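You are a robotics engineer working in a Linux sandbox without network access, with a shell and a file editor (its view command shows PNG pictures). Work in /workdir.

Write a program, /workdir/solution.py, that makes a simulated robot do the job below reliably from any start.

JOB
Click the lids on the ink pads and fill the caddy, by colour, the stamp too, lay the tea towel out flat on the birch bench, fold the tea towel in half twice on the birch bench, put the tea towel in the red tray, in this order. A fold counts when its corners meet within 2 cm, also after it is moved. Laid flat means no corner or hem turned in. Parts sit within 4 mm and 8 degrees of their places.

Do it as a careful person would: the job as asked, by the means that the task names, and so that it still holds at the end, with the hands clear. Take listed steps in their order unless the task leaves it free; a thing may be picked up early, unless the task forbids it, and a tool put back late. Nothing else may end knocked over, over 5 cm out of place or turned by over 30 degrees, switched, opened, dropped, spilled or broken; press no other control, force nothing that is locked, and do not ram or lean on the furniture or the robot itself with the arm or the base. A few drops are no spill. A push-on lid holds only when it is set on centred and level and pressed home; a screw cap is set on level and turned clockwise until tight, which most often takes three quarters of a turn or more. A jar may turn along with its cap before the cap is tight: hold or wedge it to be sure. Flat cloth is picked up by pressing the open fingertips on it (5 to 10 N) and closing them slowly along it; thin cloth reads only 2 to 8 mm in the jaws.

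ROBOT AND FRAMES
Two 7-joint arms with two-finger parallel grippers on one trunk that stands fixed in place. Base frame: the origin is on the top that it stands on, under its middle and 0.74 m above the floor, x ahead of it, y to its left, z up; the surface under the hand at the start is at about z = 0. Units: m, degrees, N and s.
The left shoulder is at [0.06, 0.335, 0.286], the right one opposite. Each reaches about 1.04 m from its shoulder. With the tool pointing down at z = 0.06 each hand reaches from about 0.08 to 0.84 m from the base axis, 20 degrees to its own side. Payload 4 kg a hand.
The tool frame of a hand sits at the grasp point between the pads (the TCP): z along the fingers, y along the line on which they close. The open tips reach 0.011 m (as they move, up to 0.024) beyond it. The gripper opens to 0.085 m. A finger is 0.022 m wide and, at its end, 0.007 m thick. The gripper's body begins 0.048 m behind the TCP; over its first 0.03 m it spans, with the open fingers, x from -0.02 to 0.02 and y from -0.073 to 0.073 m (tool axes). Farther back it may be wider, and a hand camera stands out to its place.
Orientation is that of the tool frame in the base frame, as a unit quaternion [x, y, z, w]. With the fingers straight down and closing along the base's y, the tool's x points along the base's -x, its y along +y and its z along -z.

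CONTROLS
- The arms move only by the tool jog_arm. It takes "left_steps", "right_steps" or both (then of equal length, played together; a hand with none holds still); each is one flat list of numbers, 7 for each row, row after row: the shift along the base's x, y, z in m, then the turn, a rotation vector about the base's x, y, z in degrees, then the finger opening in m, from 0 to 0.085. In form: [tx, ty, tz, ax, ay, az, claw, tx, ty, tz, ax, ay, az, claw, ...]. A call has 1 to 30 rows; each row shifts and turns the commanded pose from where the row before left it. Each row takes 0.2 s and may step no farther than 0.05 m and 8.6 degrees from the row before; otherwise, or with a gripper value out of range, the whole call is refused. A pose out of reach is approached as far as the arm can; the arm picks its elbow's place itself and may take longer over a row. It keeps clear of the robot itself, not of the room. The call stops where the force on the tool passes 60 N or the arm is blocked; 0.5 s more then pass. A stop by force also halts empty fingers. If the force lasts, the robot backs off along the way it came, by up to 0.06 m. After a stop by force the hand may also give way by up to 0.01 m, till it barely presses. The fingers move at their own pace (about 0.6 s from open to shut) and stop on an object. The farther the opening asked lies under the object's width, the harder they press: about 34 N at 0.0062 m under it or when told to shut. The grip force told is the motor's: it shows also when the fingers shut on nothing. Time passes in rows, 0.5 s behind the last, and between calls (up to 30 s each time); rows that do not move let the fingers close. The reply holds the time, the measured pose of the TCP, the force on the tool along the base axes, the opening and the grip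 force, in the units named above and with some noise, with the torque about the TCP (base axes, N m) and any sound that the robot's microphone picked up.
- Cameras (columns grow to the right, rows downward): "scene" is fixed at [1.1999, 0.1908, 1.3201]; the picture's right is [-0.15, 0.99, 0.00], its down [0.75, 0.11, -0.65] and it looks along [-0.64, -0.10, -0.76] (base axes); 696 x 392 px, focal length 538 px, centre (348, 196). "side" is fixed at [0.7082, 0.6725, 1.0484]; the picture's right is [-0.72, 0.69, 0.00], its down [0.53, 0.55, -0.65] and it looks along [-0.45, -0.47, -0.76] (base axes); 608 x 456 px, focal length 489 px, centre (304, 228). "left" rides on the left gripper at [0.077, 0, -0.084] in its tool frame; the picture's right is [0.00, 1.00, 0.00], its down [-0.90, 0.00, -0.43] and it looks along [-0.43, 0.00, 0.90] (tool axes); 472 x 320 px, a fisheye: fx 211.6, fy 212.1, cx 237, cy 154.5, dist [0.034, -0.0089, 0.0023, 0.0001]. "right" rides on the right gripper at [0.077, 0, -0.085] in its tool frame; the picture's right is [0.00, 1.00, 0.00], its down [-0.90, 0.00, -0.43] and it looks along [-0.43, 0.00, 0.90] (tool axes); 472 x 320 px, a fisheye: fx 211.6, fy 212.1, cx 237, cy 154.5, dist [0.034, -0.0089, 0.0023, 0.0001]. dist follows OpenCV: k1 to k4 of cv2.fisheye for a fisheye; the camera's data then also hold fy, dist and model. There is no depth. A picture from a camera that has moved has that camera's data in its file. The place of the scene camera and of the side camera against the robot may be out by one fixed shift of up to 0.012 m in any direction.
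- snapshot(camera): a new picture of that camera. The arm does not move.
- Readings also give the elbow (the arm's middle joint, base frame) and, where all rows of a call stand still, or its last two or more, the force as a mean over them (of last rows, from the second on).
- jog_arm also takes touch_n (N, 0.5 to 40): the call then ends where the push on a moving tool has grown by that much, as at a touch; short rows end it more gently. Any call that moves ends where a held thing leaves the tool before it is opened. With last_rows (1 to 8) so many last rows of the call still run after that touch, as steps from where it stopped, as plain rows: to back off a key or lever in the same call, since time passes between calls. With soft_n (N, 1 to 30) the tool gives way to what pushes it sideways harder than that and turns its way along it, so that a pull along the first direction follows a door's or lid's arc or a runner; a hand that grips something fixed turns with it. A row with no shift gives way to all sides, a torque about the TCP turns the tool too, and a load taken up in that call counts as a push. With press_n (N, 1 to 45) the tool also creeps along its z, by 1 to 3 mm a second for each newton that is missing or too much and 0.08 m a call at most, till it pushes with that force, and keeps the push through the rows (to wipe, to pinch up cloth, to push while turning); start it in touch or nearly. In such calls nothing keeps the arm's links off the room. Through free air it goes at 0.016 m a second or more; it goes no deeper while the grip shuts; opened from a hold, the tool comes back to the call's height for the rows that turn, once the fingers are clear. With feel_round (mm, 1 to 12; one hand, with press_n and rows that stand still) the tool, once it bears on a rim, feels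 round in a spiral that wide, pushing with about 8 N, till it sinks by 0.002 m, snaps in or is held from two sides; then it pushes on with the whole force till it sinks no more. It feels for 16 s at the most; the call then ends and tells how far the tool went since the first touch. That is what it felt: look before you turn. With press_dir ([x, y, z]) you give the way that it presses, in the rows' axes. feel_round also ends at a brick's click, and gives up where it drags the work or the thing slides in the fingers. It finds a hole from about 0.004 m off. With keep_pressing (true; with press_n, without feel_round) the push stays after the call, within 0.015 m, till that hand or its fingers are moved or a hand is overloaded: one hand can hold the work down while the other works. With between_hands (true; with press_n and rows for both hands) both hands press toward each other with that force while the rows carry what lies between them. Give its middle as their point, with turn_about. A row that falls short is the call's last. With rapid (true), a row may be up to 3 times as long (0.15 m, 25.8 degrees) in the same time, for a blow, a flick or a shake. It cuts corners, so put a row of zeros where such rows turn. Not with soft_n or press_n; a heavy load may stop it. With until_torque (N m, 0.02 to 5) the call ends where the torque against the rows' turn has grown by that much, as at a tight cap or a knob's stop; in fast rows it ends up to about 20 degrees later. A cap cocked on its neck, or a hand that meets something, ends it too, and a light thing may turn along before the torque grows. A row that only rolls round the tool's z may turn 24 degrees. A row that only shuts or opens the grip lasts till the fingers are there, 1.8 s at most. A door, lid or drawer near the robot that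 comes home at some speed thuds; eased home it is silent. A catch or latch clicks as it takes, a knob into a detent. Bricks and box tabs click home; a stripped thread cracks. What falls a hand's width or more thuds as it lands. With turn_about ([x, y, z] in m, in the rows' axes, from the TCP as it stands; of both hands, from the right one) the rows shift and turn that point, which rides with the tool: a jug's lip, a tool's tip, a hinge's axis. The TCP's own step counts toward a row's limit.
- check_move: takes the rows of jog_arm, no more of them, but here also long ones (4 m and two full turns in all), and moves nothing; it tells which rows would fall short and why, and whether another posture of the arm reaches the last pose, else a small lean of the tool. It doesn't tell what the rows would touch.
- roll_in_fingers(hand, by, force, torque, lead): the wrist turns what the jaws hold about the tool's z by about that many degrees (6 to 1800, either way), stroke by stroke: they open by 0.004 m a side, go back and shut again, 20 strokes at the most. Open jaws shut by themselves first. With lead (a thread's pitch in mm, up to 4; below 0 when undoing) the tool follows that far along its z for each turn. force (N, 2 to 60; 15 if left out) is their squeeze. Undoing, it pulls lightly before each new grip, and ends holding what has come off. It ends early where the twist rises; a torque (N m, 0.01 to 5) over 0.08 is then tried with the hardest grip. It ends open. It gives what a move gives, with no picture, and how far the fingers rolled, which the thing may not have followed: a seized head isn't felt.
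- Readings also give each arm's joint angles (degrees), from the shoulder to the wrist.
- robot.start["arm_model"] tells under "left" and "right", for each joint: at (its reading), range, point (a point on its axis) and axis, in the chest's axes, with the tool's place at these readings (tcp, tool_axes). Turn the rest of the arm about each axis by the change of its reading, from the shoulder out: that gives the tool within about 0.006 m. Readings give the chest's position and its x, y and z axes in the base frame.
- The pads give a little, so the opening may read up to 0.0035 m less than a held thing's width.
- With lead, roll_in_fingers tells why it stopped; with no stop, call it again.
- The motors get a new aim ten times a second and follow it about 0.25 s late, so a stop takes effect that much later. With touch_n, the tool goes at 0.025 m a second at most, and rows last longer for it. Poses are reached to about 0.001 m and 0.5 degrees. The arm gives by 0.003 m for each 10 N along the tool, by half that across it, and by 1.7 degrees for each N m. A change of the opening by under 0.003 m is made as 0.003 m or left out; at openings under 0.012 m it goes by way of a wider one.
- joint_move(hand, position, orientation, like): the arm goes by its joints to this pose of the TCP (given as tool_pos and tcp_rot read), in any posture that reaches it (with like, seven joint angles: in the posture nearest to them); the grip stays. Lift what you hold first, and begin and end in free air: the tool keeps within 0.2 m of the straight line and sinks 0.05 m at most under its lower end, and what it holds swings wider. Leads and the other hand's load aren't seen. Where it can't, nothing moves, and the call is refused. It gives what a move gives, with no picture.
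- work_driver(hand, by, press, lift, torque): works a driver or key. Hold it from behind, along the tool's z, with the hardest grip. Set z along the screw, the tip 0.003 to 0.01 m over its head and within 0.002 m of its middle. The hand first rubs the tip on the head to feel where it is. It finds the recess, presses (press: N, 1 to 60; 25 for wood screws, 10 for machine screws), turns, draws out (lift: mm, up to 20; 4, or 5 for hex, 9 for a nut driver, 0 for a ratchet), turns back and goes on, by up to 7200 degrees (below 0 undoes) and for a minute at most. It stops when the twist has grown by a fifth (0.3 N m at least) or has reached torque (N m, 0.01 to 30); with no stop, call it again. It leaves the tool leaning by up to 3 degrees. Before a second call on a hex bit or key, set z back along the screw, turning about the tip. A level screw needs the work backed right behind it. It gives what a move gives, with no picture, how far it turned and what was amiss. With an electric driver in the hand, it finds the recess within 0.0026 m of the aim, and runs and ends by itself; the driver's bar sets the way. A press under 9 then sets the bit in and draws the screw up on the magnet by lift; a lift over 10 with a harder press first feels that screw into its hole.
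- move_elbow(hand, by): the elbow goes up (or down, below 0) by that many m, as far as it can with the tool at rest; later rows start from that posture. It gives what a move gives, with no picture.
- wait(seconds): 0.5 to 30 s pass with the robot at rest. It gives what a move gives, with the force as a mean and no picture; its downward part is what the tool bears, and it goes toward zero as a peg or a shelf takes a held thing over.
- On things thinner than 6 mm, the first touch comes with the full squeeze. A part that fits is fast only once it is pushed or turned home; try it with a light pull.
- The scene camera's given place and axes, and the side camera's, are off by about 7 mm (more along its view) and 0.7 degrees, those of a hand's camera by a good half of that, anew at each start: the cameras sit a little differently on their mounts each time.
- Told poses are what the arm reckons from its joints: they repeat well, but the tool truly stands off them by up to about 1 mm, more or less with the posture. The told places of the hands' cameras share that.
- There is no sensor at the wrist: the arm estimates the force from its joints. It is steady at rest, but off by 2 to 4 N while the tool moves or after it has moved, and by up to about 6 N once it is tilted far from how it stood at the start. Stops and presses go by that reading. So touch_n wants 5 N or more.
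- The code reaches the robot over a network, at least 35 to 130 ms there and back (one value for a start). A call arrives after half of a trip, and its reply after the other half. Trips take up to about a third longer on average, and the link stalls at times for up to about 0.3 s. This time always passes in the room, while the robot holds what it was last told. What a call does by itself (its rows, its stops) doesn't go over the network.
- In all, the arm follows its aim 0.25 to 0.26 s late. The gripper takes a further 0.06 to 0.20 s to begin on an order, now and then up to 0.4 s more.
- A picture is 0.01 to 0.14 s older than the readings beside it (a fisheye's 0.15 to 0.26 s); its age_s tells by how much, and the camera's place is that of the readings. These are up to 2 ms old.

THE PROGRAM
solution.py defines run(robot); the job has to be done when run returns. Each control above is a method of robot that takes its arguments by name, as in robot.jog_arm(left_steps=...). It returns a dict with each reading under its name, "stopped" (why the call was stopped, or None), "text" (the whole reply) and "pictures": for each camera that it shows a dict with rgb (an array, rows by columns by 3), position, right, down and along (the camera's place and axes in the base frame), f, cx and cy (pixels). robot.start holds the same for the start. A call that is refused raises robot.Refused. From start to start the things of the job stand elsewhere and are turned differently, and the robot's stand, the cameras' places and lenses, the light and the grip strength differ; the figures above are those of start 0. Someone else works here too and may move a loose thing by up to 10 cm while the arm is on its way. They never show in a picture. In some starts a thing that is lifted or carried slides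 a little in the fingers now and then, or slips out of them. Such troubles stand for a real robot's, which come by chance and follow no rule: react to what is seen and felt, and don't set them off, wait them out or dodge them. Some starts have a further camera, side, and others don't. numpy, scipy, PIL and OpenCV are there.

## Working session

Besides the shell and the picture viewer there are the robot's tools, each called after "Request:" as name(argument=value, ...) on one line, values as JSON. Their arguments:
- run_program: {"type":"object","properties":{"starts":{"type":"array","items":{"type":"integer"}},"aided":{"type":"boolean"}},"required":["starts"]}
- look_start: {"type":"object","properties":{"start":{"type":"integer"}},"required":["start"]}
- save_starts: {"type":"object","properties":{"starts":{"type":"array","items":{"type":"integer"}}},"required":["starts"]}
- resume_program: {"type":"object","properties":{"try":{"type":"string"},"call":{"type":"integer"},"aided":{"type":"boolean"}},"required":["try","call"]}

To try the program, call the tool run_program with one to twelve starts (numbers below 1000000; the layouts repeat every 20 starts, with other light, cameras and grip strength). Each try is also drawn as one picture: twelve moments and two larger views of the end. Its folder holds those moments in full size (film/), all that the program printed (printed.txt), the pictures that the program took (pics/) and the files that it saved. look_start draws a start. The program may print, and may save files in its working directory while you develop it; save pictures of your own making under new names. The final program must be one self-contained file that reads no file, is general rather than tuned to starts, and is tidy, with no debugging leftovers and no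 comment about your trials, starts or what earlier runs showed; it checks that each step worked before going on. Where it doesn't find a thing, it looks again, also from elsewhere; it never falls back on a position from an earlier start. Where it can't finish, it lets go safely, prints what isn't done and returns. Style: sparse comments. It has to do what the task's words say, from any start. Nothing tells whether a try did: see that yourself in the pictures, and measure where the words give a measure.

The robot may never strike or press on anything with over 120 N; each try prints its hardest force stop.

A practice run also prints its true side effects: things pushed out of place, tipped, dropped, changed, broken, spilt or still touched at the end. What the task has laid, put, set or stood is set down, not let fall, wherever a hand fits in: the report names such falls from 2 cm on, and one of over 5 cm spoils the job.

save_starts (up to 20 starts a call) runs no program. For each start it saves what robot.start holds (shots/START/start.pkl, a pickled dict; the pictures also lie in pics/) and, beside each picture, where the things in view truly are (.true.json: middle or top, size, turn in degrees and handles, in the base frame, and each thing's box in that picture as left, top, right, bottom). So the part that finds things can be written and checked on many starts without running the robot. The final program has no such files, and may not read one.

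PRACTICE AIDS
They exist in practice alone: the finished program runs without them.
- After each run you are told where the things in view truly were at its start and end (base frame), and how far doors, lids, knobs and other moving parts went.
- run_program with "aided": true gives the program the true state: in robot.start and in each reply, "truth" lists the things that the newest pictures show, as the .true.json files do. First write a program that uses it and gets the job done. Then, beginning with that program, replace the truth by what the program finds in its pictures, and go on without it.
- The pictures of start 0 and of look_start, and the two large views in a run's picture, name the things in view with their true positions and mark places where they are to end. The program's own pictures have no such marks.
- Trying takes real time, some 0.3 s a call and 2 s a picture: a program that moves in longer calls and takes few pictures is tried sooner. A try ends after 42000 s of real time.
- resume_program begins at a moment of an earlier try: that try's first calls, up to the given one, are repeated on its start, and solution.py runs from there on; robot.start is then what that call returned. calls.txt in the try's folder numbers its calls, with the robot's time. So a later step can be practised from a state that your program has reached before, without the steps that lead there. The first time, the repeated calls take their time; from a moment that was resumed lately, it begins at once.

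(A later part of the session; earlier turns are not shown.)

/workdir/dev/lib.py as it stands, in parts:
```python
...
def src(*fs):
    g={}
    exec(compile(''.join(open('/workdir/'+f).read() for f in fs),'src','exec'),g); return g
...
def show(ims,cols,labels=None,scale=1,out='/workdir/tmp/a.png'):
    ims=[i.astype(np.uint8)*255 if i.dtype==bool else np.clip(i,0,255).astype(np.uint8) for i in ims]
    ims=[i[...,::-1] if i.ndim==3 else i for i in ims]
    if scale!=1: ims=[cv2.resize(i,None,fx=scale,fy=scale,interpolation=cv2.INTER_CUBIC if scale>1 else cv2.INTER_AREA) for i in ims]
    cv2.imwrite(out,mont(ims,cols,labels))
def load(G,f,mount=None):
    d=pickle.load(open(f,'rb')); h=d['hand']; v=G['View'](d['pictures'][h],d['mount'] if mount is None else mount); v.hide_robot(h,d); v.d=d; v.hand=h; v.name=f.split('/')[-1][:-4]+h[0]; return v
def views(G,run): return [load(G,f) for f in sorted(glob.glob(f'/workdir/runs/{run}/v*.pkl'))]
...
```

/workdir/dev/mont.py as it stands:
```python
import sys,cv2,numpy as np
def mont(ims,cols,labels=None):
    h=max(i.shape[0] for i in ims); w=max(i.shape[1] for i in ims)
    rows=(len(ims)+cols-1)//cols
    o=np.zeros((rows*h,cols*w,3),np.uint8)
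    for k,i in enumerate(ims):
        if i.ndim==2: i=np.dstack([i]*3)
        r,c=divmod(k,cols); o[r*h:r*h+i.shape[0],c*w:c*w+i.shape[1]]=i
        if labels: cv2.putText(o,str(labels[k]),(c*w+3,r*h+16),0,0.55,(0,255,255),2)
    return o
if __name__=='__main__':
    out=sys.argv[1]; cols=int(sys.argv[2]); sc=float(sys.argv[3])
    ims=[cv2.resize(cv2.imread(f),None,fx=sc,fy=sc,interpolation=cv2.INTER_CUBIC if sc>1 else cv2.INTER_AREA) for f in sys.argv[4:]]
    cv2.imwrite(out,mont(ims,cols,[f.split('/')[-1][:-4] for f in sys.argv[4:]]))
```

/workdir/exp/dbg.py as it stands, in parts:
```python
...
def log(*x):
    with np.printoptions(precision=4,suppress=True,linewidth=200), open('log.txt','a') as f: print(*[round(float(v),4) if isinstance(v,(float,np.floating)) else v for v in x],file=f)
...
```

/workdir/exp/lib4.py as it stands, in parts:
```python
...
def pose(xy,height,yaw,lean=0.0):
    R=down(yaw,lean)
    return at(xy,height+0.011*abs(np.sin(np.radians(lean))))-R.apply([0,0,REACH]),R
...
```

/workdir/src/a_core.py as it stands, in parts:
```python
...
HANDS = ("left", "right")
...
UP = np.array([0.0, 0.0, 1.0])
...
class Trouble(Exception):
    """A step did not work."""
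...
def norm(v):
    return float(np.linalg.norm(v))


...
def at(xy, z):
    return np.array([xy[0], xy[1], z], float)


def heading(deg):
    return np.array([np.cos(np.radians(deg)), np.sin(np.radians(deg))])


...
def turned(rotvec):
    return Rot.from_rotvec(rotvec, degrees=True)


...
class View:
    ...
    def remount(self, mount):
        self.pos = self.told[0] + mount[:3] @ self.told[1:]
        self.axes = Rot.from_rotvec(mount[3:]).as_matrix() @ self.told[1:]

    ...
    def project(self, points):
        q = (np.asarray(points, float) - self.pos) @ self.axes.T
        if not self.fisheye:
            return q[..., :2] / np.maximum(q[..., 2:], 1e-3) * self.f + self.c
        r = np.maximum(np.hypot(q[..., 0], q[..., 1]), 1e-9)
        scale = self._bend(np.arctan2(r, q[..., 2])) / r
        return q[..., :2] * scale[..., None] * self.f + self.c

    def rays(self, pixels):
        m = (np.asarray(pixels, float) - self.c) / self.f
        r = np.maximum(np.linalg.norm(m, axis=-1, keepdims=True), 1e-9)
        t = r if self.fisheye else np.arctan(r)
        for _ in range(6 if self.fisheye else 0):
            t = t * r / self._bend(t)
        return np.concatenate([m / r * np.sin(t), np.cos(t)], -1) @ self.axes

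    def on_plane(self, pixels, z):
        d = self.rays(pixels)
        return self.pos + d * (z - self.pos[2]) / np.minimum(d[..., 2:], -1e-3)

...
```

View /workdir/tmp/a.png

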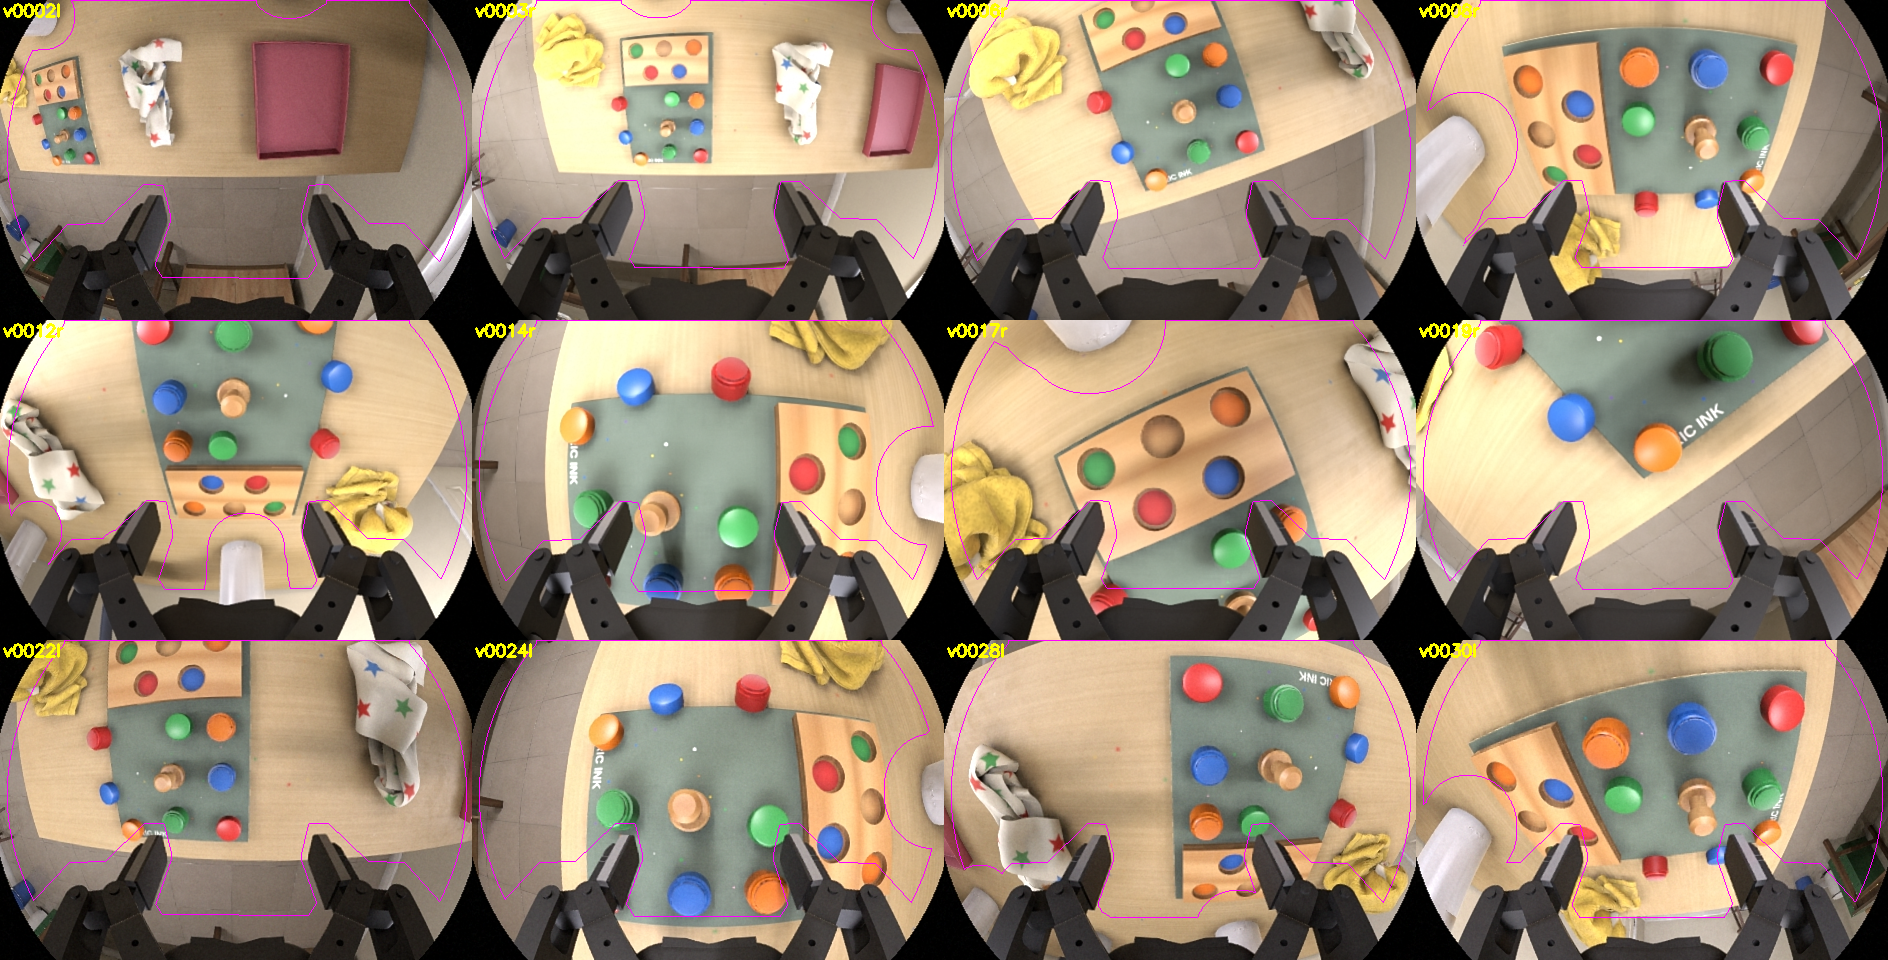

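```bash
cd /workdir && cat > src/b_sight.py <<'E'


# ---------------------------------------------------------------- seeing the round parts

COLOURS = ("red", "green", "blue", "orange")
SHAPES = {  # radius and height of each ring, mm
    "pad": [(18, 0), (18, 19.5), (16.3, 20), (16.3, 25.5), (14.8, 26), (14.8, 28.5)],
    "lid": [(18.5, 0), (18.5, 11), (16, 13), (9, 15.2), (2, 16)],
    "capped": [(18, 0), (18.5, 31), (16, 33), (9, 35.2), (2, 36)],
    "stamp": [(18, 0), (18, 13), (8, 16), (8, 28), (12.5, 36), (12.5, 46), (9, 50)],
    "well": [(20.5, 0)],
}


def chroma(rgb, blur=0.8):
    """Log ratios red/green and green/blue."""
    return -np.diff(np.log(cv2.GaussianBlur(rgb, (0, 0), blur) + 4.0), axis=-1)


def sample(image, pixels):
    pixels = np.float32(pixels)
    return cv2.remap(np.float32(image), pixels[..., 0], pixels[..., 1], cv2.INTER_LINEAR)


def disc(radius):
    return cv2.getStructuringElement(cv2.MORPH_ELLIPSE, (2 * radius + 1,) * 2)


def opened(mask, radius):
    return cv2.morphologyEx(np.uint8(mask), cv2.MORPH_OPEN, disc(radius)) > 0


def closed(mask, radius):
    return cv2.morphologyEx(np.uint8(mask), cv2.MORPH_CLOSE, disc(radius)) > 0


def grown(mask, radius):
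    return cv2.dilate(np.uint8(mask), disc(radius)) > 0


def outlines(mask):
    return [c[:, 0] for c in cv2.findContours(np.uint8(mask), cv2.RETR_EXTERNAL, cv2.CHAIN_APPROX_NONE)[0]]


def wood_tone(view):
    """The commonest chroma on the bench in front of the robot."""
    spots = np.dstack(np.meshgrid(np.arange(0.15, 0.5, 0.004), np.arange(-0.5, 0.5, 0.004), 0.0))
    pixels = view.project(spots)
    tones = sample(chroma(view.rgb, 1.5), pixels)[sample(view.clear, pixels) > 0.99]
    seeds = tones[::len(tones) // 200 + 1]
    near = np.linalg.norm(tones - seeds[:, None], axis=-1) < 0.045
    return np.median(tones[near[np.argmax(near.sum(1))]], axis=0)


def paints(rgb, wood):
    a, b = np.moveaxis(chroma(rgb) - wood, -1, 0)
    red = (a > 0.2) & (b < 0.25 * a - 0.22)
    orange = ~red & ((a > 0.19 + 0.42 * np.maximum(b, 0)) | (a > 0.1) & (b > 0.2 + 0.8 * a))
    return {"red": red, "orange": orange,
            "green": (a < -0.42) & (b > -0.15),
            "blue": (a < -0.22) & (b < -0.45),
            "plain": ~red & ~orange & (a - 0.45 * b > 0.04),
            "board": (a < -0.185) & (a > -0.4) & (b < -0.03) & (b > -0.33)}


class Part:
    """A turned thing; its pose is the middle of its foot and its tilt vector in radians."""

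    def __init__(self, kind, colour, foot, tilt=(0.0, 0.0)):
        self.kind, self.colour = kind, colour
        self.pose = np.r_[foot, tilt].astype(float)
        self.rings = np.array(SHAPES[kind], float) / 1000
        self.height = self.rings[-1, 1]
        self.sunk = 0.0
        self.score = 0.0

    @property
    def foot(self):
        return self.pose[:3]

    @property
    def xy(self):
        return self.pose[:2]

    @property
    def tilt(self):
        return np.degrees(at(self.pose[3:], 0.0))

    def place(self, points):
        return self.foot + points @ cv2.Rodrigues(at(self.pose[3:], 0.0))[0].T

    def silhouette(self, view):
        """Own points that lie on the outline in this view, and their normals in the picture."""
        spokes = np.c_[heading(np.arange(0, 360, 10)).T, np.zeros(36)]
        points = np.concatenate([spokes * r + UP * z for r, z in self.rings if z >= self.sunk])
        eye = turned(-self.tilt).apply(view.pos - self.foot)
        levels = np.union1d(self.rings[:, 1], np.arange(0, self.height, 0.002))
        along = (levels - eye[2]) / (points[:, 2:] - eye[2])
        crossing = np.linalg.norm(eye[:2] + along[..., None] * (points[:, None, :2] - eye[:2]), axis=-1)
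        points = points[np.all(crossing > np.interp(levels, *self.rings.T[::-1]) - 1e-4, axis=1)]
        pixels = view.project(self.place(points))
        tangent = view.project(self.place(points + 0.01 * np.cross(UP, points))) - pixels
        normals = tangent[:, ::-1] * [-1, 1]
        return points, normals / np.maximum(np.linalg.norm(normals, axis=1, keepdims=True), 1e-9)


def edges_along(view, pixels, normals, span):
    """Offsets of the outermost clear change of colour along the normals, and which are usable."""
    steps = np.arange(span + 2, -span - 2.1, -0.5)
    spots = pixels[:, None] + normals[:, None] * steps[:, None]
    colours = ndimage.gaussian_filter1d(sample(view.rgb, spots), 1.2, axis=1, mode="nearest")
    ground = colours[:, :1] / (np.linalg.norm(colours[:, :1], axis=-1, keepdims=True) + 1e-6)
    change = np.gradient(colours, axis=1)
    change = np.linalg.norm(change - 0.7 * ground * np.sum(change * ground, -1, keepdims=True), axis=-1)
    before, middle, after = change[:, 2:-4], change[:, 3:-3], change[:, 4:-2]
    peak = (middle >= before) & (middle > after) & (middle > np.maximum(0.6 * middle.max(1, keepdims=True), 1.0))
    first = np.arange(len(pixels)), np.argmax(peak, axis=1)
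    fraction = (after - before)[first] / np.maximum(2 * (2 * middle - before - after)[first], 1e-6)
    visible = np.all(sample(view.clear, spots) > 0.99, axis=1)
    return steps[3:-3][first[1]] - 0.5 * fraction, peak.any(1) & visible, visible


def solve(misfit, start, scale):
    """A few robust Gauss-Newton steps."""
    x = np.array(start, float)
    for _ in range(3):
        r = misfit(x)
        slope = np.array([misfit(x + d) - r for d in np.eye(len(x)) * 1e-6]).T / 1e-6
        step, weight = 0 * x, np.ones(len(r))
        for _ in range(8):
            step = np.linalg.solve(slope.T * weight @ slope + np.eye(len(x)), -slope.T * weight @ r)
            weight = 1 / (1 + ((r + slope @ step) / scale) ** 2)
        x += step
    return x, misfit(x)


def fit(views, parts, free, spans=(5, 3, 2), mount=None):
    """Pull the parts' outlines onto the edges in the views; with a mount, correct that too."""
    for span in spans:
        marks, visible = [], np.zeros(len(parts))
        for (i, part), view in itertools.product(enumerate(parts), views):
            points, normals = part.silhouette(view)
            pixels = view.project(part.place(points))
            offset, good, seen = edges_along(view, pixels, normals, span)
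            marks.append((i, view, points[good], normals[good], (pixels + normals * offset[:, None])[good]))
            visible[i] += seen.sum()

        def misfit(x):
            for k, part in enumerate(parts):
                part.pose[:free] = x[k * free:(k + 1) * free]
            for view in views if mount is not None else ():
                view.remount(x[-6:])
            return np.concatenate([np.sum((v.project(parts[k].place(p)) - q) * n, 1) for k, v, p, n, q in marks])

        start = np.concatenate([p.pose[:free] for p in parts] + ([] if mount is None else [mount]))
        x, rest = solve(misfit, start, 0.25 * span)
        mount = None if mount is None else x[-6:]
    owner = np.concatenate([np.full(len(m[2]), m[0]) for m in marks])
    for i, part in enumerate(parts):
        part.score = float(np.sum(np.exp(-(rest[owner == i] / 0.9) ** 2)) / max(visible[i], 20))
    return mount


def blobs(view, wood, colours):
    """Colour and middle pixel of each patch about as large as an ink pad."""
    found, masks = [], paints(view.rgb, wood)
    for colour in colours:
        for line in outlines(closed(opened(masks[colour], 1), 1)):
            hull = cv2.moments(cv2.convexHull(line))
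            if hull["m00"] < 40 or not view.clear[line[:, 1], line[:, 0]].all() or line[:, 1].min() == 0:
                continue
            middle = np.array([hull["m10"], hull["m01"]]) / hull["m00"]
            radius = 0.018 * view.f[0] / norm(view.on_plane(middle, 0.017) - view.pos)
            if 0.4 < hull["m00"] / (np.pi * radius ** 2) < 2.6 and cv2.contourArea(line) > 0.5 * hull["m00"]:
                found.append((colour, middle))
    return found


def sightings(views, wood, colours, centre, apart):
    """Patches near the centre, grouped across the views: colour, place, [(view, pixel)]."""
    groups = []
    for view in views:
        for colour, pixel in blobs(view, wood, colours):
            spot = view.on_plane(pixel, 0.03 if colour == "plain" else 0.017)
            if norm(spot[:2] - centre) > 0.36:
                continue
            near = [g for g in groups if g[0] == colour and norm(g[1] - spot) < apart and g[2][-1][0] is not view]
            if near:
                near[0][2].append((view, pixel))
            else:
                groups.append((colour, spot, [(view, pixel)]))
    return groups


def rough_mount(views, wood, centre):
    groups = [g for g in sightings(views, wood, COLOURS, centre, 0.025) if len(g[2]) > 2]
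    if len(groups) < 4:
        raise Trouble("too few ink pads in view to check the camera")

    def misfit(x):
        for view in views:
            view.remount(x[-6:])
        gaps = [view.project(x[3 * k:3 * k + 3]) - pixel for k, g in enumerate(groups) for view, pixel in g[2]]
        return np.r_[np.ravel(gaps), x[-6:] * 100]

    return solve(misfit, np.r_[np.ravel([g[1] for g in groups]), np.zeros(6)], 1.0)[0][-6:]


def find_parts(views, wood, centre, wells=None):
    """Pads, lids and the stamp; the coloured wells too while they are not known."""
    found = []
    for colour, spot, seen in sightings(views, wood, COLOURS + ("plain",), centre, 0.018):
        view, pixel = min(seen, key=lambda s: s[0].rays(s[1])[2])
        kinds = ["stamp"] if colour == "plain" else ["pad", "lid", "capped"] + ["well"] * (wells is None)
        for kind in kinds:
            half = SHAPES[kind][-1][1] / 2000
            part = Part(kind, colour, view.on_plane(pixel, half + 0.005) - UP * half)
            if kind == "well":
                part.pose[2] = 0.02
            elif any(norm(w.xy - part.xy) < 0.012 for w in wells or ()):
                continue
            fit(views, [part], 3, (7 if kind == "well" else 5,))
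            fit(views, [part], 3 if kind == "well" else 5, (4, 3, 2))
            if norm(part.xy - spot[:2]) < 0.03 and -0.004 < part.foot[2] < 0.035:
                found.append(part)
    parts = []
    for part in sorted(found, key=lambda p: -p.score):
        if part.score > 0.45 and all(norm(part.xy - p.xy) > 0.025 for p in parts):
            parts.append(part)
    return parts
E
cat > tmp/t.py <<'E'
import sys,time; sys.path.insert(0,'dev')
from lib import *
G=src('src/a_core.py','src/b_sight.py'); globals().update(G)
NM={'round ink pad':'pad','ink pad lid':'lid','star stamp':'stamp'}
D={}
for s in (0,11,13,18):
  V=views(G,f'014_start{s}'); T=[t for t in pickle.load(open(f'runs/014_start{s}/T2.pkl','rb')) if t['name'] in NM]
  for h in HANDS:
    W=[v for i,v in enumerate(V) if v.hand==h and i not in(4,11)]; wood=wood_tone(W[0]); W=W[1:]; c=np.array([0.36,-0.315]); t=time.time()
    m0=rough_mount(W,wood,c); P=find_parts(W,wood,c); t1=time.time()-t
    m=fit(W,P,5,(3,2),m0)
    print(s,h,wood,m0*1000,m*1000,'%.1f %.1f'%(t1,time.time()-t))
    o=[]
    for p in P:
        ce=p.place(UP*p.height/2); u=min(T,key=lambda t:norm(t['centre']-ce))
        o.append('%s.%s %.2f '%(p.colour[0],p.kind,p.score)+(str(np.round(p.foot*1000,1)) if p.kind=='well' else '%s%s t%.0f/%d'%('' if NM[u['name']]==p.kind else 'WRONG',np.round((ce-u['centre'])*1000,1),norm(p.tilt),u['tilt'])))
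    if h=='right': print('   ',' | '.join(o))
    D[s,h]=(W,P,m)
ims=[]
for s in (0,18):
  W,P,m=D[s,'right']
  for kind,col in (('pad','blue'),('lid','green'),('stamp','plain'),('well','red')):
    for p in P:
      if (p.kind,p.colour)!=(kind,col): continue
      for v in W[1:5]:
        c=v.project(p.place(UP*p.height/2)); M=np.array([[3,0,110-3*c[0]],[0,3,110-3*c[1]]]); im=cv2.warpAffine(v.rgb,M,(220,220),flags=2)
        for q in v.project(p.place(p.silhouette(v)[0])): cv2.circle(im,tuple(np.int32((q-c)*3+110.5)),1,(255,255,255),-1)
        ims.append(im)
show(ims,8)
pickle.dump({k:(v[2],[(p.kind,p.colour,p.pose) for p in v[1]]) for k,v in D.items()},open('tmp/D.pkl','wb'))
E
python3 tmp/t.py
```

```text
0 left [0.1726 0.3103] [ 1.9113 -2.4972 -9.4306 11.3839 -3.1219  2.302 ] [ 2.4537 -3.0755 -9.3948 10.0491 -1.0774  5.8762] 1.0 1.7
0 right [0.208  0.3554] [-1.3063  3.778   7.7763 -2.9663 -7.122  -1.4403] [-1.6195  3.0128  7.6815 -0.5514 -8.9802 -1.001 ] 1.8 2.9
    o.lid 0.77 [ 0.4 -1.4 -1.7] t5/0 | r.lid 0.79 [ 1.6 -0.3 -1.3] t5/0 | b.lid 0.74 [ 0.1 -1.1 -2.5] t16/20 | b.pad 0.73 [ 1.8 -0.  -3.9] t7/0 | g.lid 0.69 [ 1.1 -0.5 -0.9] t10/0 | g.pad 0.68 [ 1.3  0.2 -4.6] t9/0 | r.pad 0.62 [ 0.1 -0.4 -3.4] t5/0 | o.pad 0.61 [ 0.9  0.2 -4.3] t10/0 | g.lid 0.57 WRONG[-122.7    4.3   -3.5] t24/0 | p.stamp 0.57 [ 0.1 50.8 -3.2] t1/0 | o.lid 0.56 WRONG[-118.5  -25.8   -2.9] t23/0 | r.lid 0.44 [-66.6 -33.3   0.5] t4/0 | b.lid 0.45 [-67.8  32.9   3.9] t27/0 | p.stamp 0.56 WRONG[-86.9 223.1  10.7] t33/0
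11 left [0.2081 0.3609] [-2.2026  1.2447 -1.761  11.4914 -1.8581 -3.3717] [-2.5062 -0.4162 -1.275  14.4194 -1.6105 -4.437 ] 1.0 1.7
11 right [0.1741 0.3268] [ 5.4828 -3.5982 -1.9814  7.1731 -0.111   3.813 ] [ 5.2377 -3.9819 -1.9407  8.0538 -0.8577  5.9188] 1.4 2.4
    r.lid 0.84 [ 0.4 -0.1  0.7] t3/0 | o.lid 0.83 [ 0.4 -0.6  2.9] t14/16 | r.pad 0.74 [ 0.6 -0.6  0.6] t3/0 | g.lid 0.73 [ 0.3 -0.3  1.2] t3/0 | g.pad 0.74 [-0.1 -0.5 -0.4] t2/0 | b.pad 0.74 [ 0.1 -1.2 -1.8] t10/16 | o.pad 0.68 [ 0.4 -0.2 -0.4] t2/0 | p.stamp 0.66 [ 0.5 -0.4 -1. ] t0/0 | b.lid 0.70 [ 0.9 -0.4  1.7] t10/0 | g.lid 0.62 WRONG[-115.6    9.8   -0.4] t22/0 | r.lid 0.60 WRONG[-61.1  43.5  -0.1] t22/0 | o.lid 0.58 WRONG[-127.9   15.    -0.5] t24/0 | b.lid 0.59 WRONG[-73.5 -18.6  -0. ] t23/0
13 left [0.1407 0.3063] [ -3.2474   0.1979   0.4978 -13.872  -12.7643  -2.8976] [ -3.0325   0.5702  -0.6074 -16.9723 -11.8134  -0.1086] 0.9 1.6
13 right [0.0873 0.2955] [ -4.0127  -0.0563   0.9216  -6.6187 -14.1644  -4.4419] [ -4.5973  -0.4208  -0.1397  -4.8738 -15.7409  -5.2057] 1.6 2.6
    r.lid 0.81 [ 0.2 -0.1  2.9] t15/18 | o.lid 0.74 WRONG[ 0.5 -0.6 -0.5] t8/0 | o.lid 0.72 [-0.1 -0.   2. ] t10/13 | g.lid 0.71 [0.3 0.1 1.8] t4/0 | b.pad 0.69 [ 0.  -0.1 -2.7] t8/18 | r.pad 0.64 [-0.  -0.2  0.3] t9/0 | p.stamp 0.67 [ 0.2 -0.2 -0.9] t0/0 | g.pad 0.68 [-0.1 -0.1 -1.1] t2/0 | o.lid 0.64 WRONG[-133.    -7.6    0.9] t23/0 | g.lid 0.61 WRONG[-122.4    5.     1.4] t22/0 | b.lid 0.63 [ 0.3 -0.3  0.7] t14/0 | r.lid 0.58 [-68.2 -33.7   7.1] t22/0 | b.lid 0.60 [-68.1  32.3   6.9] t23/0
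18 left [0.158  0.2415] [-0.4277 -1.7399  2.0581 -3.7767  3.3398 -4.2062] [-0.4834 -2.7922  1.9218 -1.72    3.6936 -4.011 ] 0.9 1.5
18 right [0.1445 0.2336] [ 3.97    4.7443  0.334  -3.1015 -4.1474  1.2587] [ 3.6228  3.9058  0.8165 -1.7352 -5.6136  3.3089] 1.5 2.3
    r.lid 0.89 [-0.3  0.6  2. ] t3/0 | o.lid 0.88 [ 0.1 -0.   1.4] t2/0 | b.pad 0.85 [-0.4  0.2 -0.3] t3/0 | b.lid 0.84 [ 0.4 -1.   1.8] t11/15 | g.lid 0.78 [0.1 0.1 2.1] t6/0 | o.pad 0.79 [-0.6  0.1  0.1] t2/0 | p.stamp 0.72 [ 0.   0.  -0.4] t0/0 | g.pad 0.73 [-0.2  0.3 -0.6] t2/0 | r.pad 0.68 [-0.2 -0.7 -2.7] t4/14 | g.lid 0.66 WRONG[-125.4   53.9    3.6] t22/14 | r.lid 0.57 [-63.9 -47.1   3.8] t1/0 | o.lid 0.58 WRONG[-122.3   -4.7    1.4] t22/0
```

View /workdir/tmp/a.png

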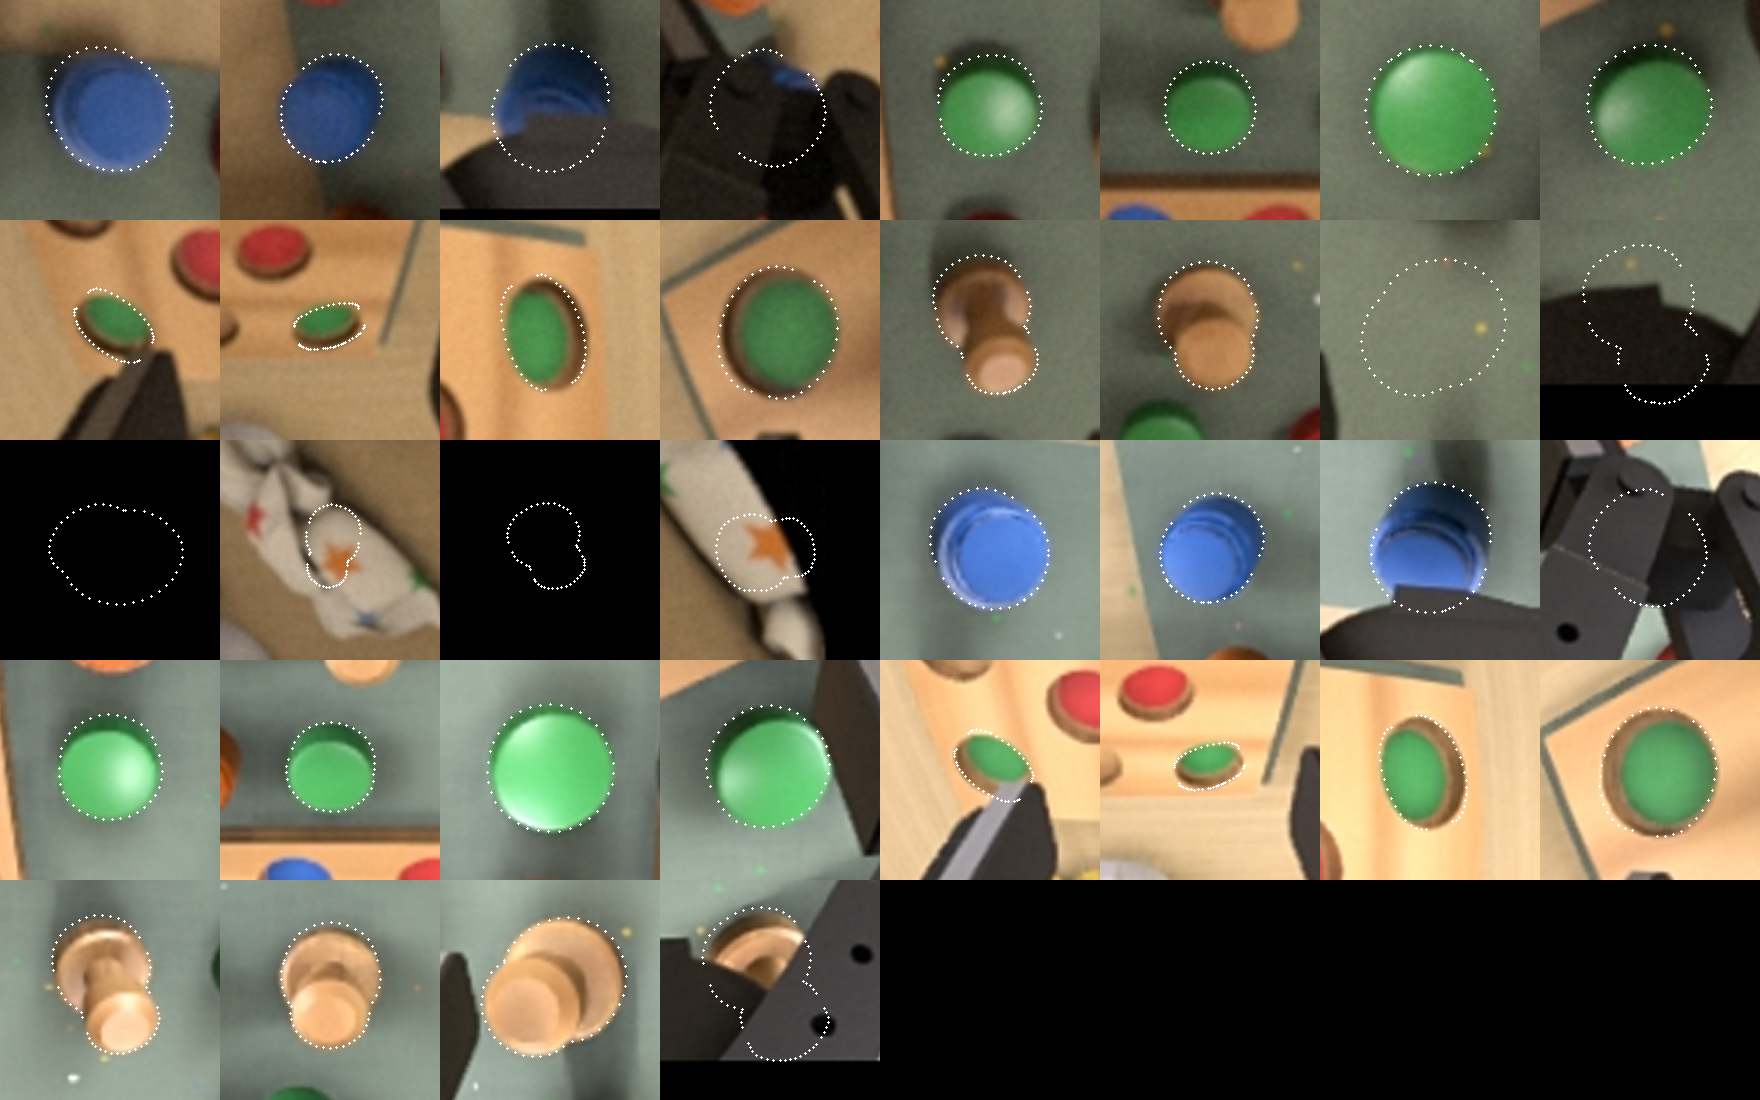

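```bash
cd /workdir && python3 - <<'E'
s=open('src/b_sight.py').read()
a=s.index('def edges_along'); b=s.index('def solve')
s=s[:a]+'''def edges_along(view, pixels, normals, span, shade=0.1):
    """Where the colour outside has half given way along the normals; which are found, and which in view."""
    steps = np.arange(span + 2, -span - 2.1, -0.5)
    spots = pixels[:, None] + normals[:, None] * steps[:, None]
    beside = normals[:, None, ::-1] * [-1, 1]
    colours = np.mean([sample(view.rgb, spots + k * beside) for k in (-1, 0, 1)], axis=0)
    colours = np.log(ndimage.gaussian_filter1d(colours, 1.0, axis=1, mode="nearest") + 10)
    change = colours - colours[:, :3].mean(1, keepdims=True)
    change -= (1 - shade) * change.mean(-1, keepdims=True)
    change = np.linalg.norm(change, axis=-1)
    level = 0.5 * np.minimum(change.max(1), 0.6)
    first = np.maximum(np.argmax(change > level[:, None], axis=1), 1)
    inner, outer = (change[np.arange(len(first)), first - k] for k in (0, 1))
    offset = steps[first] + 0.5 * (inner - level) / np.maximum(inner - outer, 1e-6)
    visible = np.all(sample(view.clear, spots) > 0.99, axis=1)
    return offset, visible & (level > 0.03) & (np.abs(offset) < span), visible


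'''+s[b:]
s=s.replace("edges_along(view, pixels, normals, span)\n            marks","edges_along(view, pixels, normals, span, 0.5 if part.kind == \"well\" else 0.1)\n            marks")
s=s.replace('"well": [(20.5, 0)]','"well": [(22.5, 0)]')
open('src/b_sight.py','w').write(s)
E
cat > tmp/t2.py <<'E'
import sys,time; sys.path.insert(0,'dev')
from lib import *
G=src('src/a_core.py','src/b_sight.py'); globals().update(G)
NM={'round ink pad':'pad','ink pad lid':'lid','star stamp':'stamp'}
D=pickle.load(open('tmp/D.pkl','rb')); R={}; M={}
for s in (0,11,13,18):
  V=views(G,f'014_start{s}'); T=[t for t in pickle.load(open(f'runs/014_start{s}/T2.pkl','rb')) if t['name'] in NM and t['tilt']==0 and not(s==0 and t['name']=='star stamp')]
  for h in HANDS:
    W=[v for i,v in enumerate(V) if v.hand==h and i not in(4,11)][1:]
    for v in W: v.remount(D[s,h][0])
    P=[Part(NM[t['name']],'x',at(t['centre'],t['foot_top_z'][0])) for t in T]
    m=fit(W,P,2,(3,2,2),D[s,h][0]); M[s,h]=m
    print(s,h,m*1000,'mean xy',np.mean([p.xy-t['centre'][:2] for p,t in zip(P,T)],0)*1000,np.round([p.score for p in P],2))
    Q=[Part('well','x',[x,y,0.02]) for x,y in ((0.229,-0.382),(0.229,-0.315),(0.229,-0.248),(0.285,-0.348),(0.285,-0.282))]
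    fit(W,Q,3)
    if s>12: print('     ',[(np.round(q.foot*1000,1).tolist(),round(q.score,2)) for q in Q])
    for p in P+Q:
      for v in W:
        pts,n=p.silhouette(v); o,g,_=edges_along(v,v.project(p.place(pts)),n,3,0.5 if p.kind=='well' else 0.1)
        for q,oo in zip(pts[g],o[g]): R.setdefault((p.kind,round(q[2]*1000,1)),[]).append(oo*norm(v.pos-p.foot)/v.f[0]*1000)
for k in sorted(R): print(k,len(R[k]),np.percentile(R[k],[25,50,75]).round(2))
pickle.dump(M,open('tmp/M.pkl','wb'))
E
python3 tmp/t2.py
```

```text
0 left [ 2.0004 -2.1701 -9.3678  7.6594 -2.8149  7.3061] mean xy [-1.0123 -0.1246] [0.57 0.69 0.43 0.69 0.73 0.82 0.86]
0 right [-1.2703  3.7954  7.2725 -2.6257 -7.6498 -0.8718] mean xy [ 1.1168 -0.2067] [0.66 0.73 0.45 0.6  0.82 0.75 0.79]
11 left [-2.2877 -0.8504 -1.8816 18.5501 -0.202  -7.7891] mean xy [ 0.9803 -1.3203] [0.54 0.53 0.66 0.68 0.92 0.68 0.77]
11 right [ 5.7968 -4.0811 -0.6766  6.854   1.2094  4.9681] mean xy [ 0.2788 -0.6397] [0.69 0.59 0.74 0.72 0.87 0.7  0.76]
13 left [ -4.5115   1.3672  -2.8034 -13.8435 -18.924   -6.2584] mean xy [ 0.8403 -1.0003] [0.48 0.45 0.58 0.71 0.66 0.71]
      [([224.5, -388.7, 11.2], 0.35), ([230.4, -314.1, 13.9], 0.41), ([233.1, -245.3, 23.0], 0.38), ([279.1, -355.0, 9.6], 0.34), ([289.8, -281.7, 17.0], 0.27)]
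13 right [ -4.5781  -0.4436   1.167   -6.9417 -17.032   -3.7746] mean xy [-0.0047 -0.2431] [0.66 0.56 0.68 0.67 0.7  0.71]
      [([228.9, -386.3, 16.6], 0.3), ([226.6, -313.5, 10.0], 0.31), ([226.9, -246.2, 18.1], 0.26), ([290.2, -347.3, 18.8], 0.28), ([290.0, -281.6, 18.6], 0.27)]
18 left [-1.235  -1.4108  1.3205 -3.6089  0.2103 -8.3234] mean xy [-0.3276 -0.1752] [0.69 0.53 0.62 0.72 0.74 0.84 0.72]
      [([221.3, -388.6, 9.2], 0.39), ([223.0, -318.0, 9.8], 0.37), ([225.8, -246.5, 19.1], 0.36), ([286.9, -348.2, 14.2], 0.26), ([290.8, -281.5, 20.1], 0.31)]
18 right [ 4.1339  3.4055  1.6974 -1.8748 -3.4475  4.5211] mean xy [-0.4509  0.1271] [0.77 0.64 0.66 0.78 0.74 0.72 0.77]
      [([227.2, -385.9, 18.1], 0.29), ([227.4, -317.0, 10.8], 0.35), ([225.6, -246.0, 13.0], 0.23), ([290.1, -347.5, 18.8], 0.28), ([290.1, -281.1, 18.4], 0.23)]
('lid', np.float64(0.0)) 1424 [-0.61 -0.2   0.32]
('lid', np.float64(11.0)) 1737 [-0.21  0.16  0.62]
('lid', np.float64(13.0)) 35 [0.45 0.62 1.19]
('pad', np.float64(0.0)) 1707 [-0.57 -0.11  0.32]
('pad', np.float64(19.5)) 1186 [-0.47  0.09  0.58]
('pad', np.float64(25.5)) 726 [-1.49 -0.77 -0.04]
('pad', np.float64(28.5)) 664 [-2.79 -2.03 -1.19]
('stamp', np.float64(0.0)) 369 [-0.8  -0.3   0.19]
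('stamp', np.float64(13.0)) 341 [-0.12  0.24  0.55]
('stamp', np.float64(36.0)) 49 [-0.72 -0.35  0.32]
('stamp', np.float64(46.0)) 361 [-0.78 -0.34  0.08]
('stamp', np.float64(50.0)) 39 [-1.52 -1.02 -0.4 ]
('well', np.float64(0.0)) 3240 [-1.64 -0.09  0.91]
```

```bash
cd /workdir && cat > tmp/t3.py <<'E'
import sys,time; sys.path.insert(0,'dev')
from lib import *
G=src('src/a_core.py','src/b_sight.py'); globals().update(G)
M=pickle.load(open('tmp/M.pkl','rb')); ims=[]
for s in (18,13):
  V=views(G,f'014_start{s}')
  for v in V: v.remount(M[s,v.hand])
  v=V[7]
  for c in ((0.229,-0.315),(0.285,-0.348)):
    X,Y=np.meshgrid(c[0]+np.arange(-150,150)*0.0002,c[1]+np.arange(-150,150)*0.0002,indexing='ij')
    im=cv2.remap(v.rgb,*np.float32(v.project(np.dstack([X,Y,0*X+0.02]))).transpose(2,0,1),2)
    for k in range(0,300,25): cv2.circle(im,(k,150),1,(255,255,255)); cv2.circle(im,(150,k),1,(255,255,255))
    ims.append(im)
  T=[t for t in pickle.load(open(f'runs/014_start{s}/T2.pkl','rb')) if t['name']=='round ink pad']
  for v,t in ((V[13],T[2]),(V[12],T[3]),(V[5],T[3])):
    p=Part('pad','x',at(t['centre'],0.006)); c=v.project(p.place(UP*p.height/2)); A=np.array([[6,0,150-6*c[0]],[0,6,150-6*c[1]]]); im=cv2.warpAffine(v.rgb,A,(300,300),flags=2)
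    for q in v.project(p.place(p.silhouette(v)[0])): cv2.circle(im,tuple(np.int32((q-c)*6+150.5)),1,(255,255,255),-1)
    ims.append(im)
show(ims,5)
E
python3 tmp/t3.py
```

```text
(no output)
```

View /workdir/tmp/a.png

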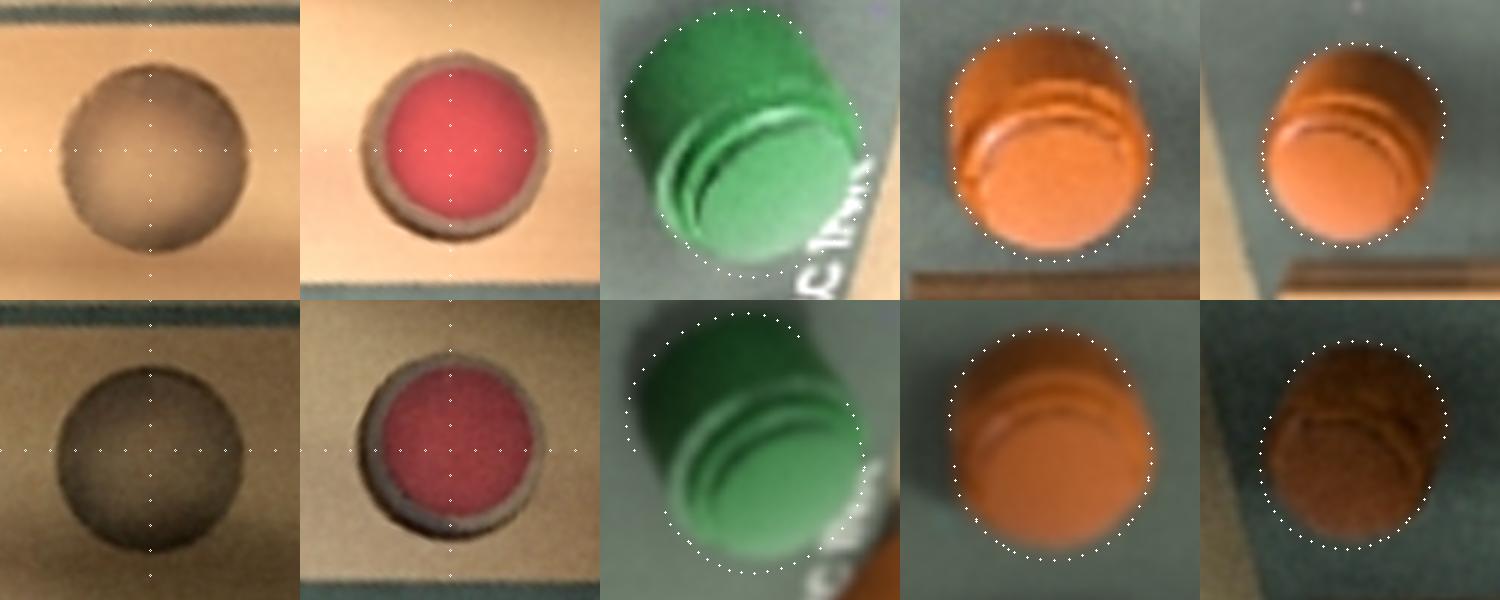

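```bash
cd /workdir && sed -i 's/(16.3, 20), (16.3, 25.5), (14.8, 26), (14.8, 28.5)/(15.3, 20), (15.3, 25.5), (13, 26), (12.6, 28.5)/; s/"well": \[(22.5, 0)\]/"well": [(18.8, 0)]/; s/0.5 if part.kind == "well"/1.0 if part.kind == "well"/; s/(12.5, 36), (12.5, 46), (9, 50)/(12.1, 36), (12.1, 46), (8, 50)/; s/(18.5, 11), (16, 13), (9, 15.2)/(18.5, 12), (16, 13.5), (9, 15.2)/; s/(18.5, 31), (16, 33)/(18.5, 32), (16, 33.5)/; s/"lid": \[(18.5, 0)/"lid": [(18.3, 0)/' src/b_sight.py; sed -i "s/0.5 if p.kind/1.0 if p.kind/; s/(0.229,/(0.23,/g; s/(0.285,/(0.286,/g" tmp/t2.py; python3 tmp/t2.py; python3 tmp/t.py | grep '|'
```

```text
0 left [ 2.3474 -2.2291 -9.6526  8.5877 -1.222   4.6944] mean xy [-1.256  -0.0678] [0.73 0.8  0.54 0.77 0.76 0.82 0.87]
0 right [ -1.9402   3.4848   5.7978  -0.0279 -10.6432   0.4436] mean xy [0.9975 0.1155] [0.65 0.85 0.49 0.63 0.81 0.74 0.74]
11 left [-2.0154 -0.2946 -1.4957 16.2151  0.4671 -7.3581] mean xy [ 0.8742 -1.203 ] [0.72 0.64 0.68 0.7  0.91 0.72 0.81]
11 right [ 5.4946 -3.9394 -0.9587  6.3877  0.0389  5.595 ] mean xy [ 0.2182 -0.5782] [0.73 0.68 0.76 0.75 0.86 0.78 0.77]
13 left [ -4.4946   1.856   -2.4664 -15.772  -19.169   -5.7789] mean xy [ 0.7203 -0.6733] [0.6  0.49 0.73 0.75 0.67 0.7 ]
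      [([236.3, -378.7, 25.6], 0.87), ([232.8, -317.0, 16.8], 0.49), ([231.7, -250.4, 18.8], 0.61), ([287.4, -347.8, 22.7], 0.79), ([285.7, -283.3, 18.3], 0.61)]
13 right [ -4.6499  -0.5216   0.5693  -6.1346 -17.0465  -3.676 ] mean xy [ 0.0194 -0.1964] [0.73 0.7  0.77 0.69 0.74 0.75]
      [([230.7, -381.1, 19.8], 0.73), ([231.0, -315.1, 20.4], 0.62), ([231.4, -249.2, 19.7], 0.77), ([284.9, -348.4, 20.1], 0.75), ([285.2, -282.2, 19.7], 0.73)]
18 left [-0.8561 -1.3231  1.4955 -3.8309  1.7496 -8.6916] mean xy [-0.5218 -0.1077] [0.77 0.65 0.72 0.78 0.81 0.86 0.79]
      [([232.1, -379.6, 22.0], 0.92), ([230.1, -315.2, 18.3], 0.64), ([230.3, -248.9, 18.6], 0.85), ([284.8, -347.7, 19.9], 0.8), ([284.2, -282.0, 18.3], 0.81)]
18 right [ 3.7686  3.3986  1.452  -1.5829 -4.4622  3.5802] mean xy [-0.4524  0.1681] [0.86 0.74 0.71 0.79 0.79 0.77 0.82]
      [([230.5, -381.3, 19.3], 0.79), ([230.6, -315.0, 20.0], 0.71), ([231.0, -248.6, 21.1], 0.9), ([284.7, -348.1, 19.6], 0.78), ([284.8, -281.5, 20.3], 0.81)]
('lid', np.float64(0.0)) 1384 [-0.65 -0.2   0.24]
('lid', np.float64(12.0)) 1788 [-0.31  0.04  0.44]
('lid', np.float64(13.5)) 3 [0.13 0.25 0.31]
('pad', np.float64(0.0)) 1709 [-0.68 -0.16  0.26]
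('pad', np.float64(19.5)) 1555 [-0.4   0.07  0.57]
('pad', np.float64(25.5)) 689 [-1.34 -0.69 -0.12]
('pad', np.float64(28.5)) 182 [-2.03 -1.32 -0.71]
('stamp', np.float64(0.0)) 370 [-0.83 -0.32  0.21]
('stamp', np.float64(13.0)) 356 [-0.11  0.23  0.58]
('stamp', np.float64(36.0)) 48 [-0.25 -0.02  0.76]
('stamp', np.float64(46.0)) 356 [-0.32  0.    0.47]
('stamp', np.float64(50.0)) 28 [-0.85 -0.69 -0.09]
('well', np.float64(0.0)) 4730 [-0.08  0.29  0.68]
    o.lid 0.89 [ 0.5 -1.6 -2.8] t3/0 | b.pad 0.86 [ 1.1  0.  -1.1] t5/0 | b.lid 0.85 [ 0.3 -0.9 -2.8] t14/20 | r.lid 0.85 [ 1.4 -0.6 -0.6] t3/0 | g.well 0.83 [ 231.5 -380.8   17.1] | o.well 0.79 [ 232.6 -249.2   18.9] | r.well 0.79 [ 285.9 -348.1   17.9] | g.lid 0.74 [ 1.  -0.5 -1.4] t7/0 | b.well 0.74 [ 286.3 -282.    17.7] | r.pad 0.71 [ 0.1 -0.4 -2.4] t2/0 | o.pad 0.71 [ 1.1 -0.8 -2.7] t5/0 | p.stamp 0.67 [-0.3 50.6 -1.3] t1/0 | g.pad 0.67 [ 1.2 -0.1 -3.6] t12/0 | o.well 0.53 [ 218.6 -505.8   31.3] | o.well 0.43 [ 229.2 -543.5   31.3]
    b.pad 0.89 [ 0.  -0.9  1.1] t15/16 | o.lid 0.89 [0.1 0.7 3.1] t11/16 | r.lid 0.87 [ 0.2 -0.7  0.7] t3/0 | b.lid 0.87 [ 0.7 -0.2  2.5] t4/0 | g.lid 0.83 [ 0.8 -0.7  1.6] t9/0 | r.well 0.83 [ 285.5 -348.5   20.1] | o.pad 0.82 [ 0.3 -0.5  1.6] t4/0 | r.pad 0.78 [ 0.3 -0.3  1.1] t2/0 | p.stamp 0.78 [ 0.4 -0.4  2. ] t0/0 | b.well 0.78 [ 285.6 -282.5   19.6] | g.well 0.82 [ 231.1 -381.9   19. ] | o.well 0.75 [ 231.1 -249.4   19.9] | g.pad 0.70 [ 0.2 -0.2  0.2] t4/0
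    r.lid 0.85 [-0.3 -0.1  1.4] t13/18 | o.well 0.82 [ 231.6 -249.3   20.2] | b.pad 0.79 [ 0.4 -0.2 -0.6] t15/18 | b.well 0.78 [ 285.5 -282.2   20. ] | r.well 0.80 [ 285.2 -348.2   20.5] | g.well 0.85 [ 231.  -381.    19.9] | o.pad 0.77 [0.2 0.  0.4] t1/0 | g.lid 0.78 [ 0.5 -0.6  1.5] t8/0 | o.lid 0.74 [0.2 0.1 0.7] t9/13 | r.pad 0.74 [-0.2 -0.2  0.8] t1/0 | b.lid 0.77 [-0.2  0.2  2.2] t7/0 | p.stamp 0.72 [ 0.2 -0.2  1. ] t0/0 | g.pad 0.73 [-0.   0.1 -0.5] t3/0
    b.lid 0.93 [ 0.3 -0.1  2.5] t9/15 | r.well 0.89 [ 285.2 -347.8   21. ] | g.well 0.91 [ 231.  -380.9   20.5] | p.stamp 0.85 [-0.1  0.   2.1] t1/0 | o.well 0.91 [ 231.4 -248.8   21.9] | g.lid 0.84 [ 0.2 -0.2  2.3] t6/0 | b.well 0.85 [ 285.1 -281.7   21.1] | b.pad 0.84 [-0.4  0.3  1.2] t2/0 | r.lid 0.82 [-0.5  0.   2.2] t2/0 | r.pad 0.75 [-0.4 -0.8 -1.6] t23/14 | o.lid 0.83 [-0.7  0.1  1.4] t2/0 | o.pad 0.76 [-0.6 -0.3  1.1] t4/0 | g.pad 0.79 [0.1 0.6 0.2] t6/0
```

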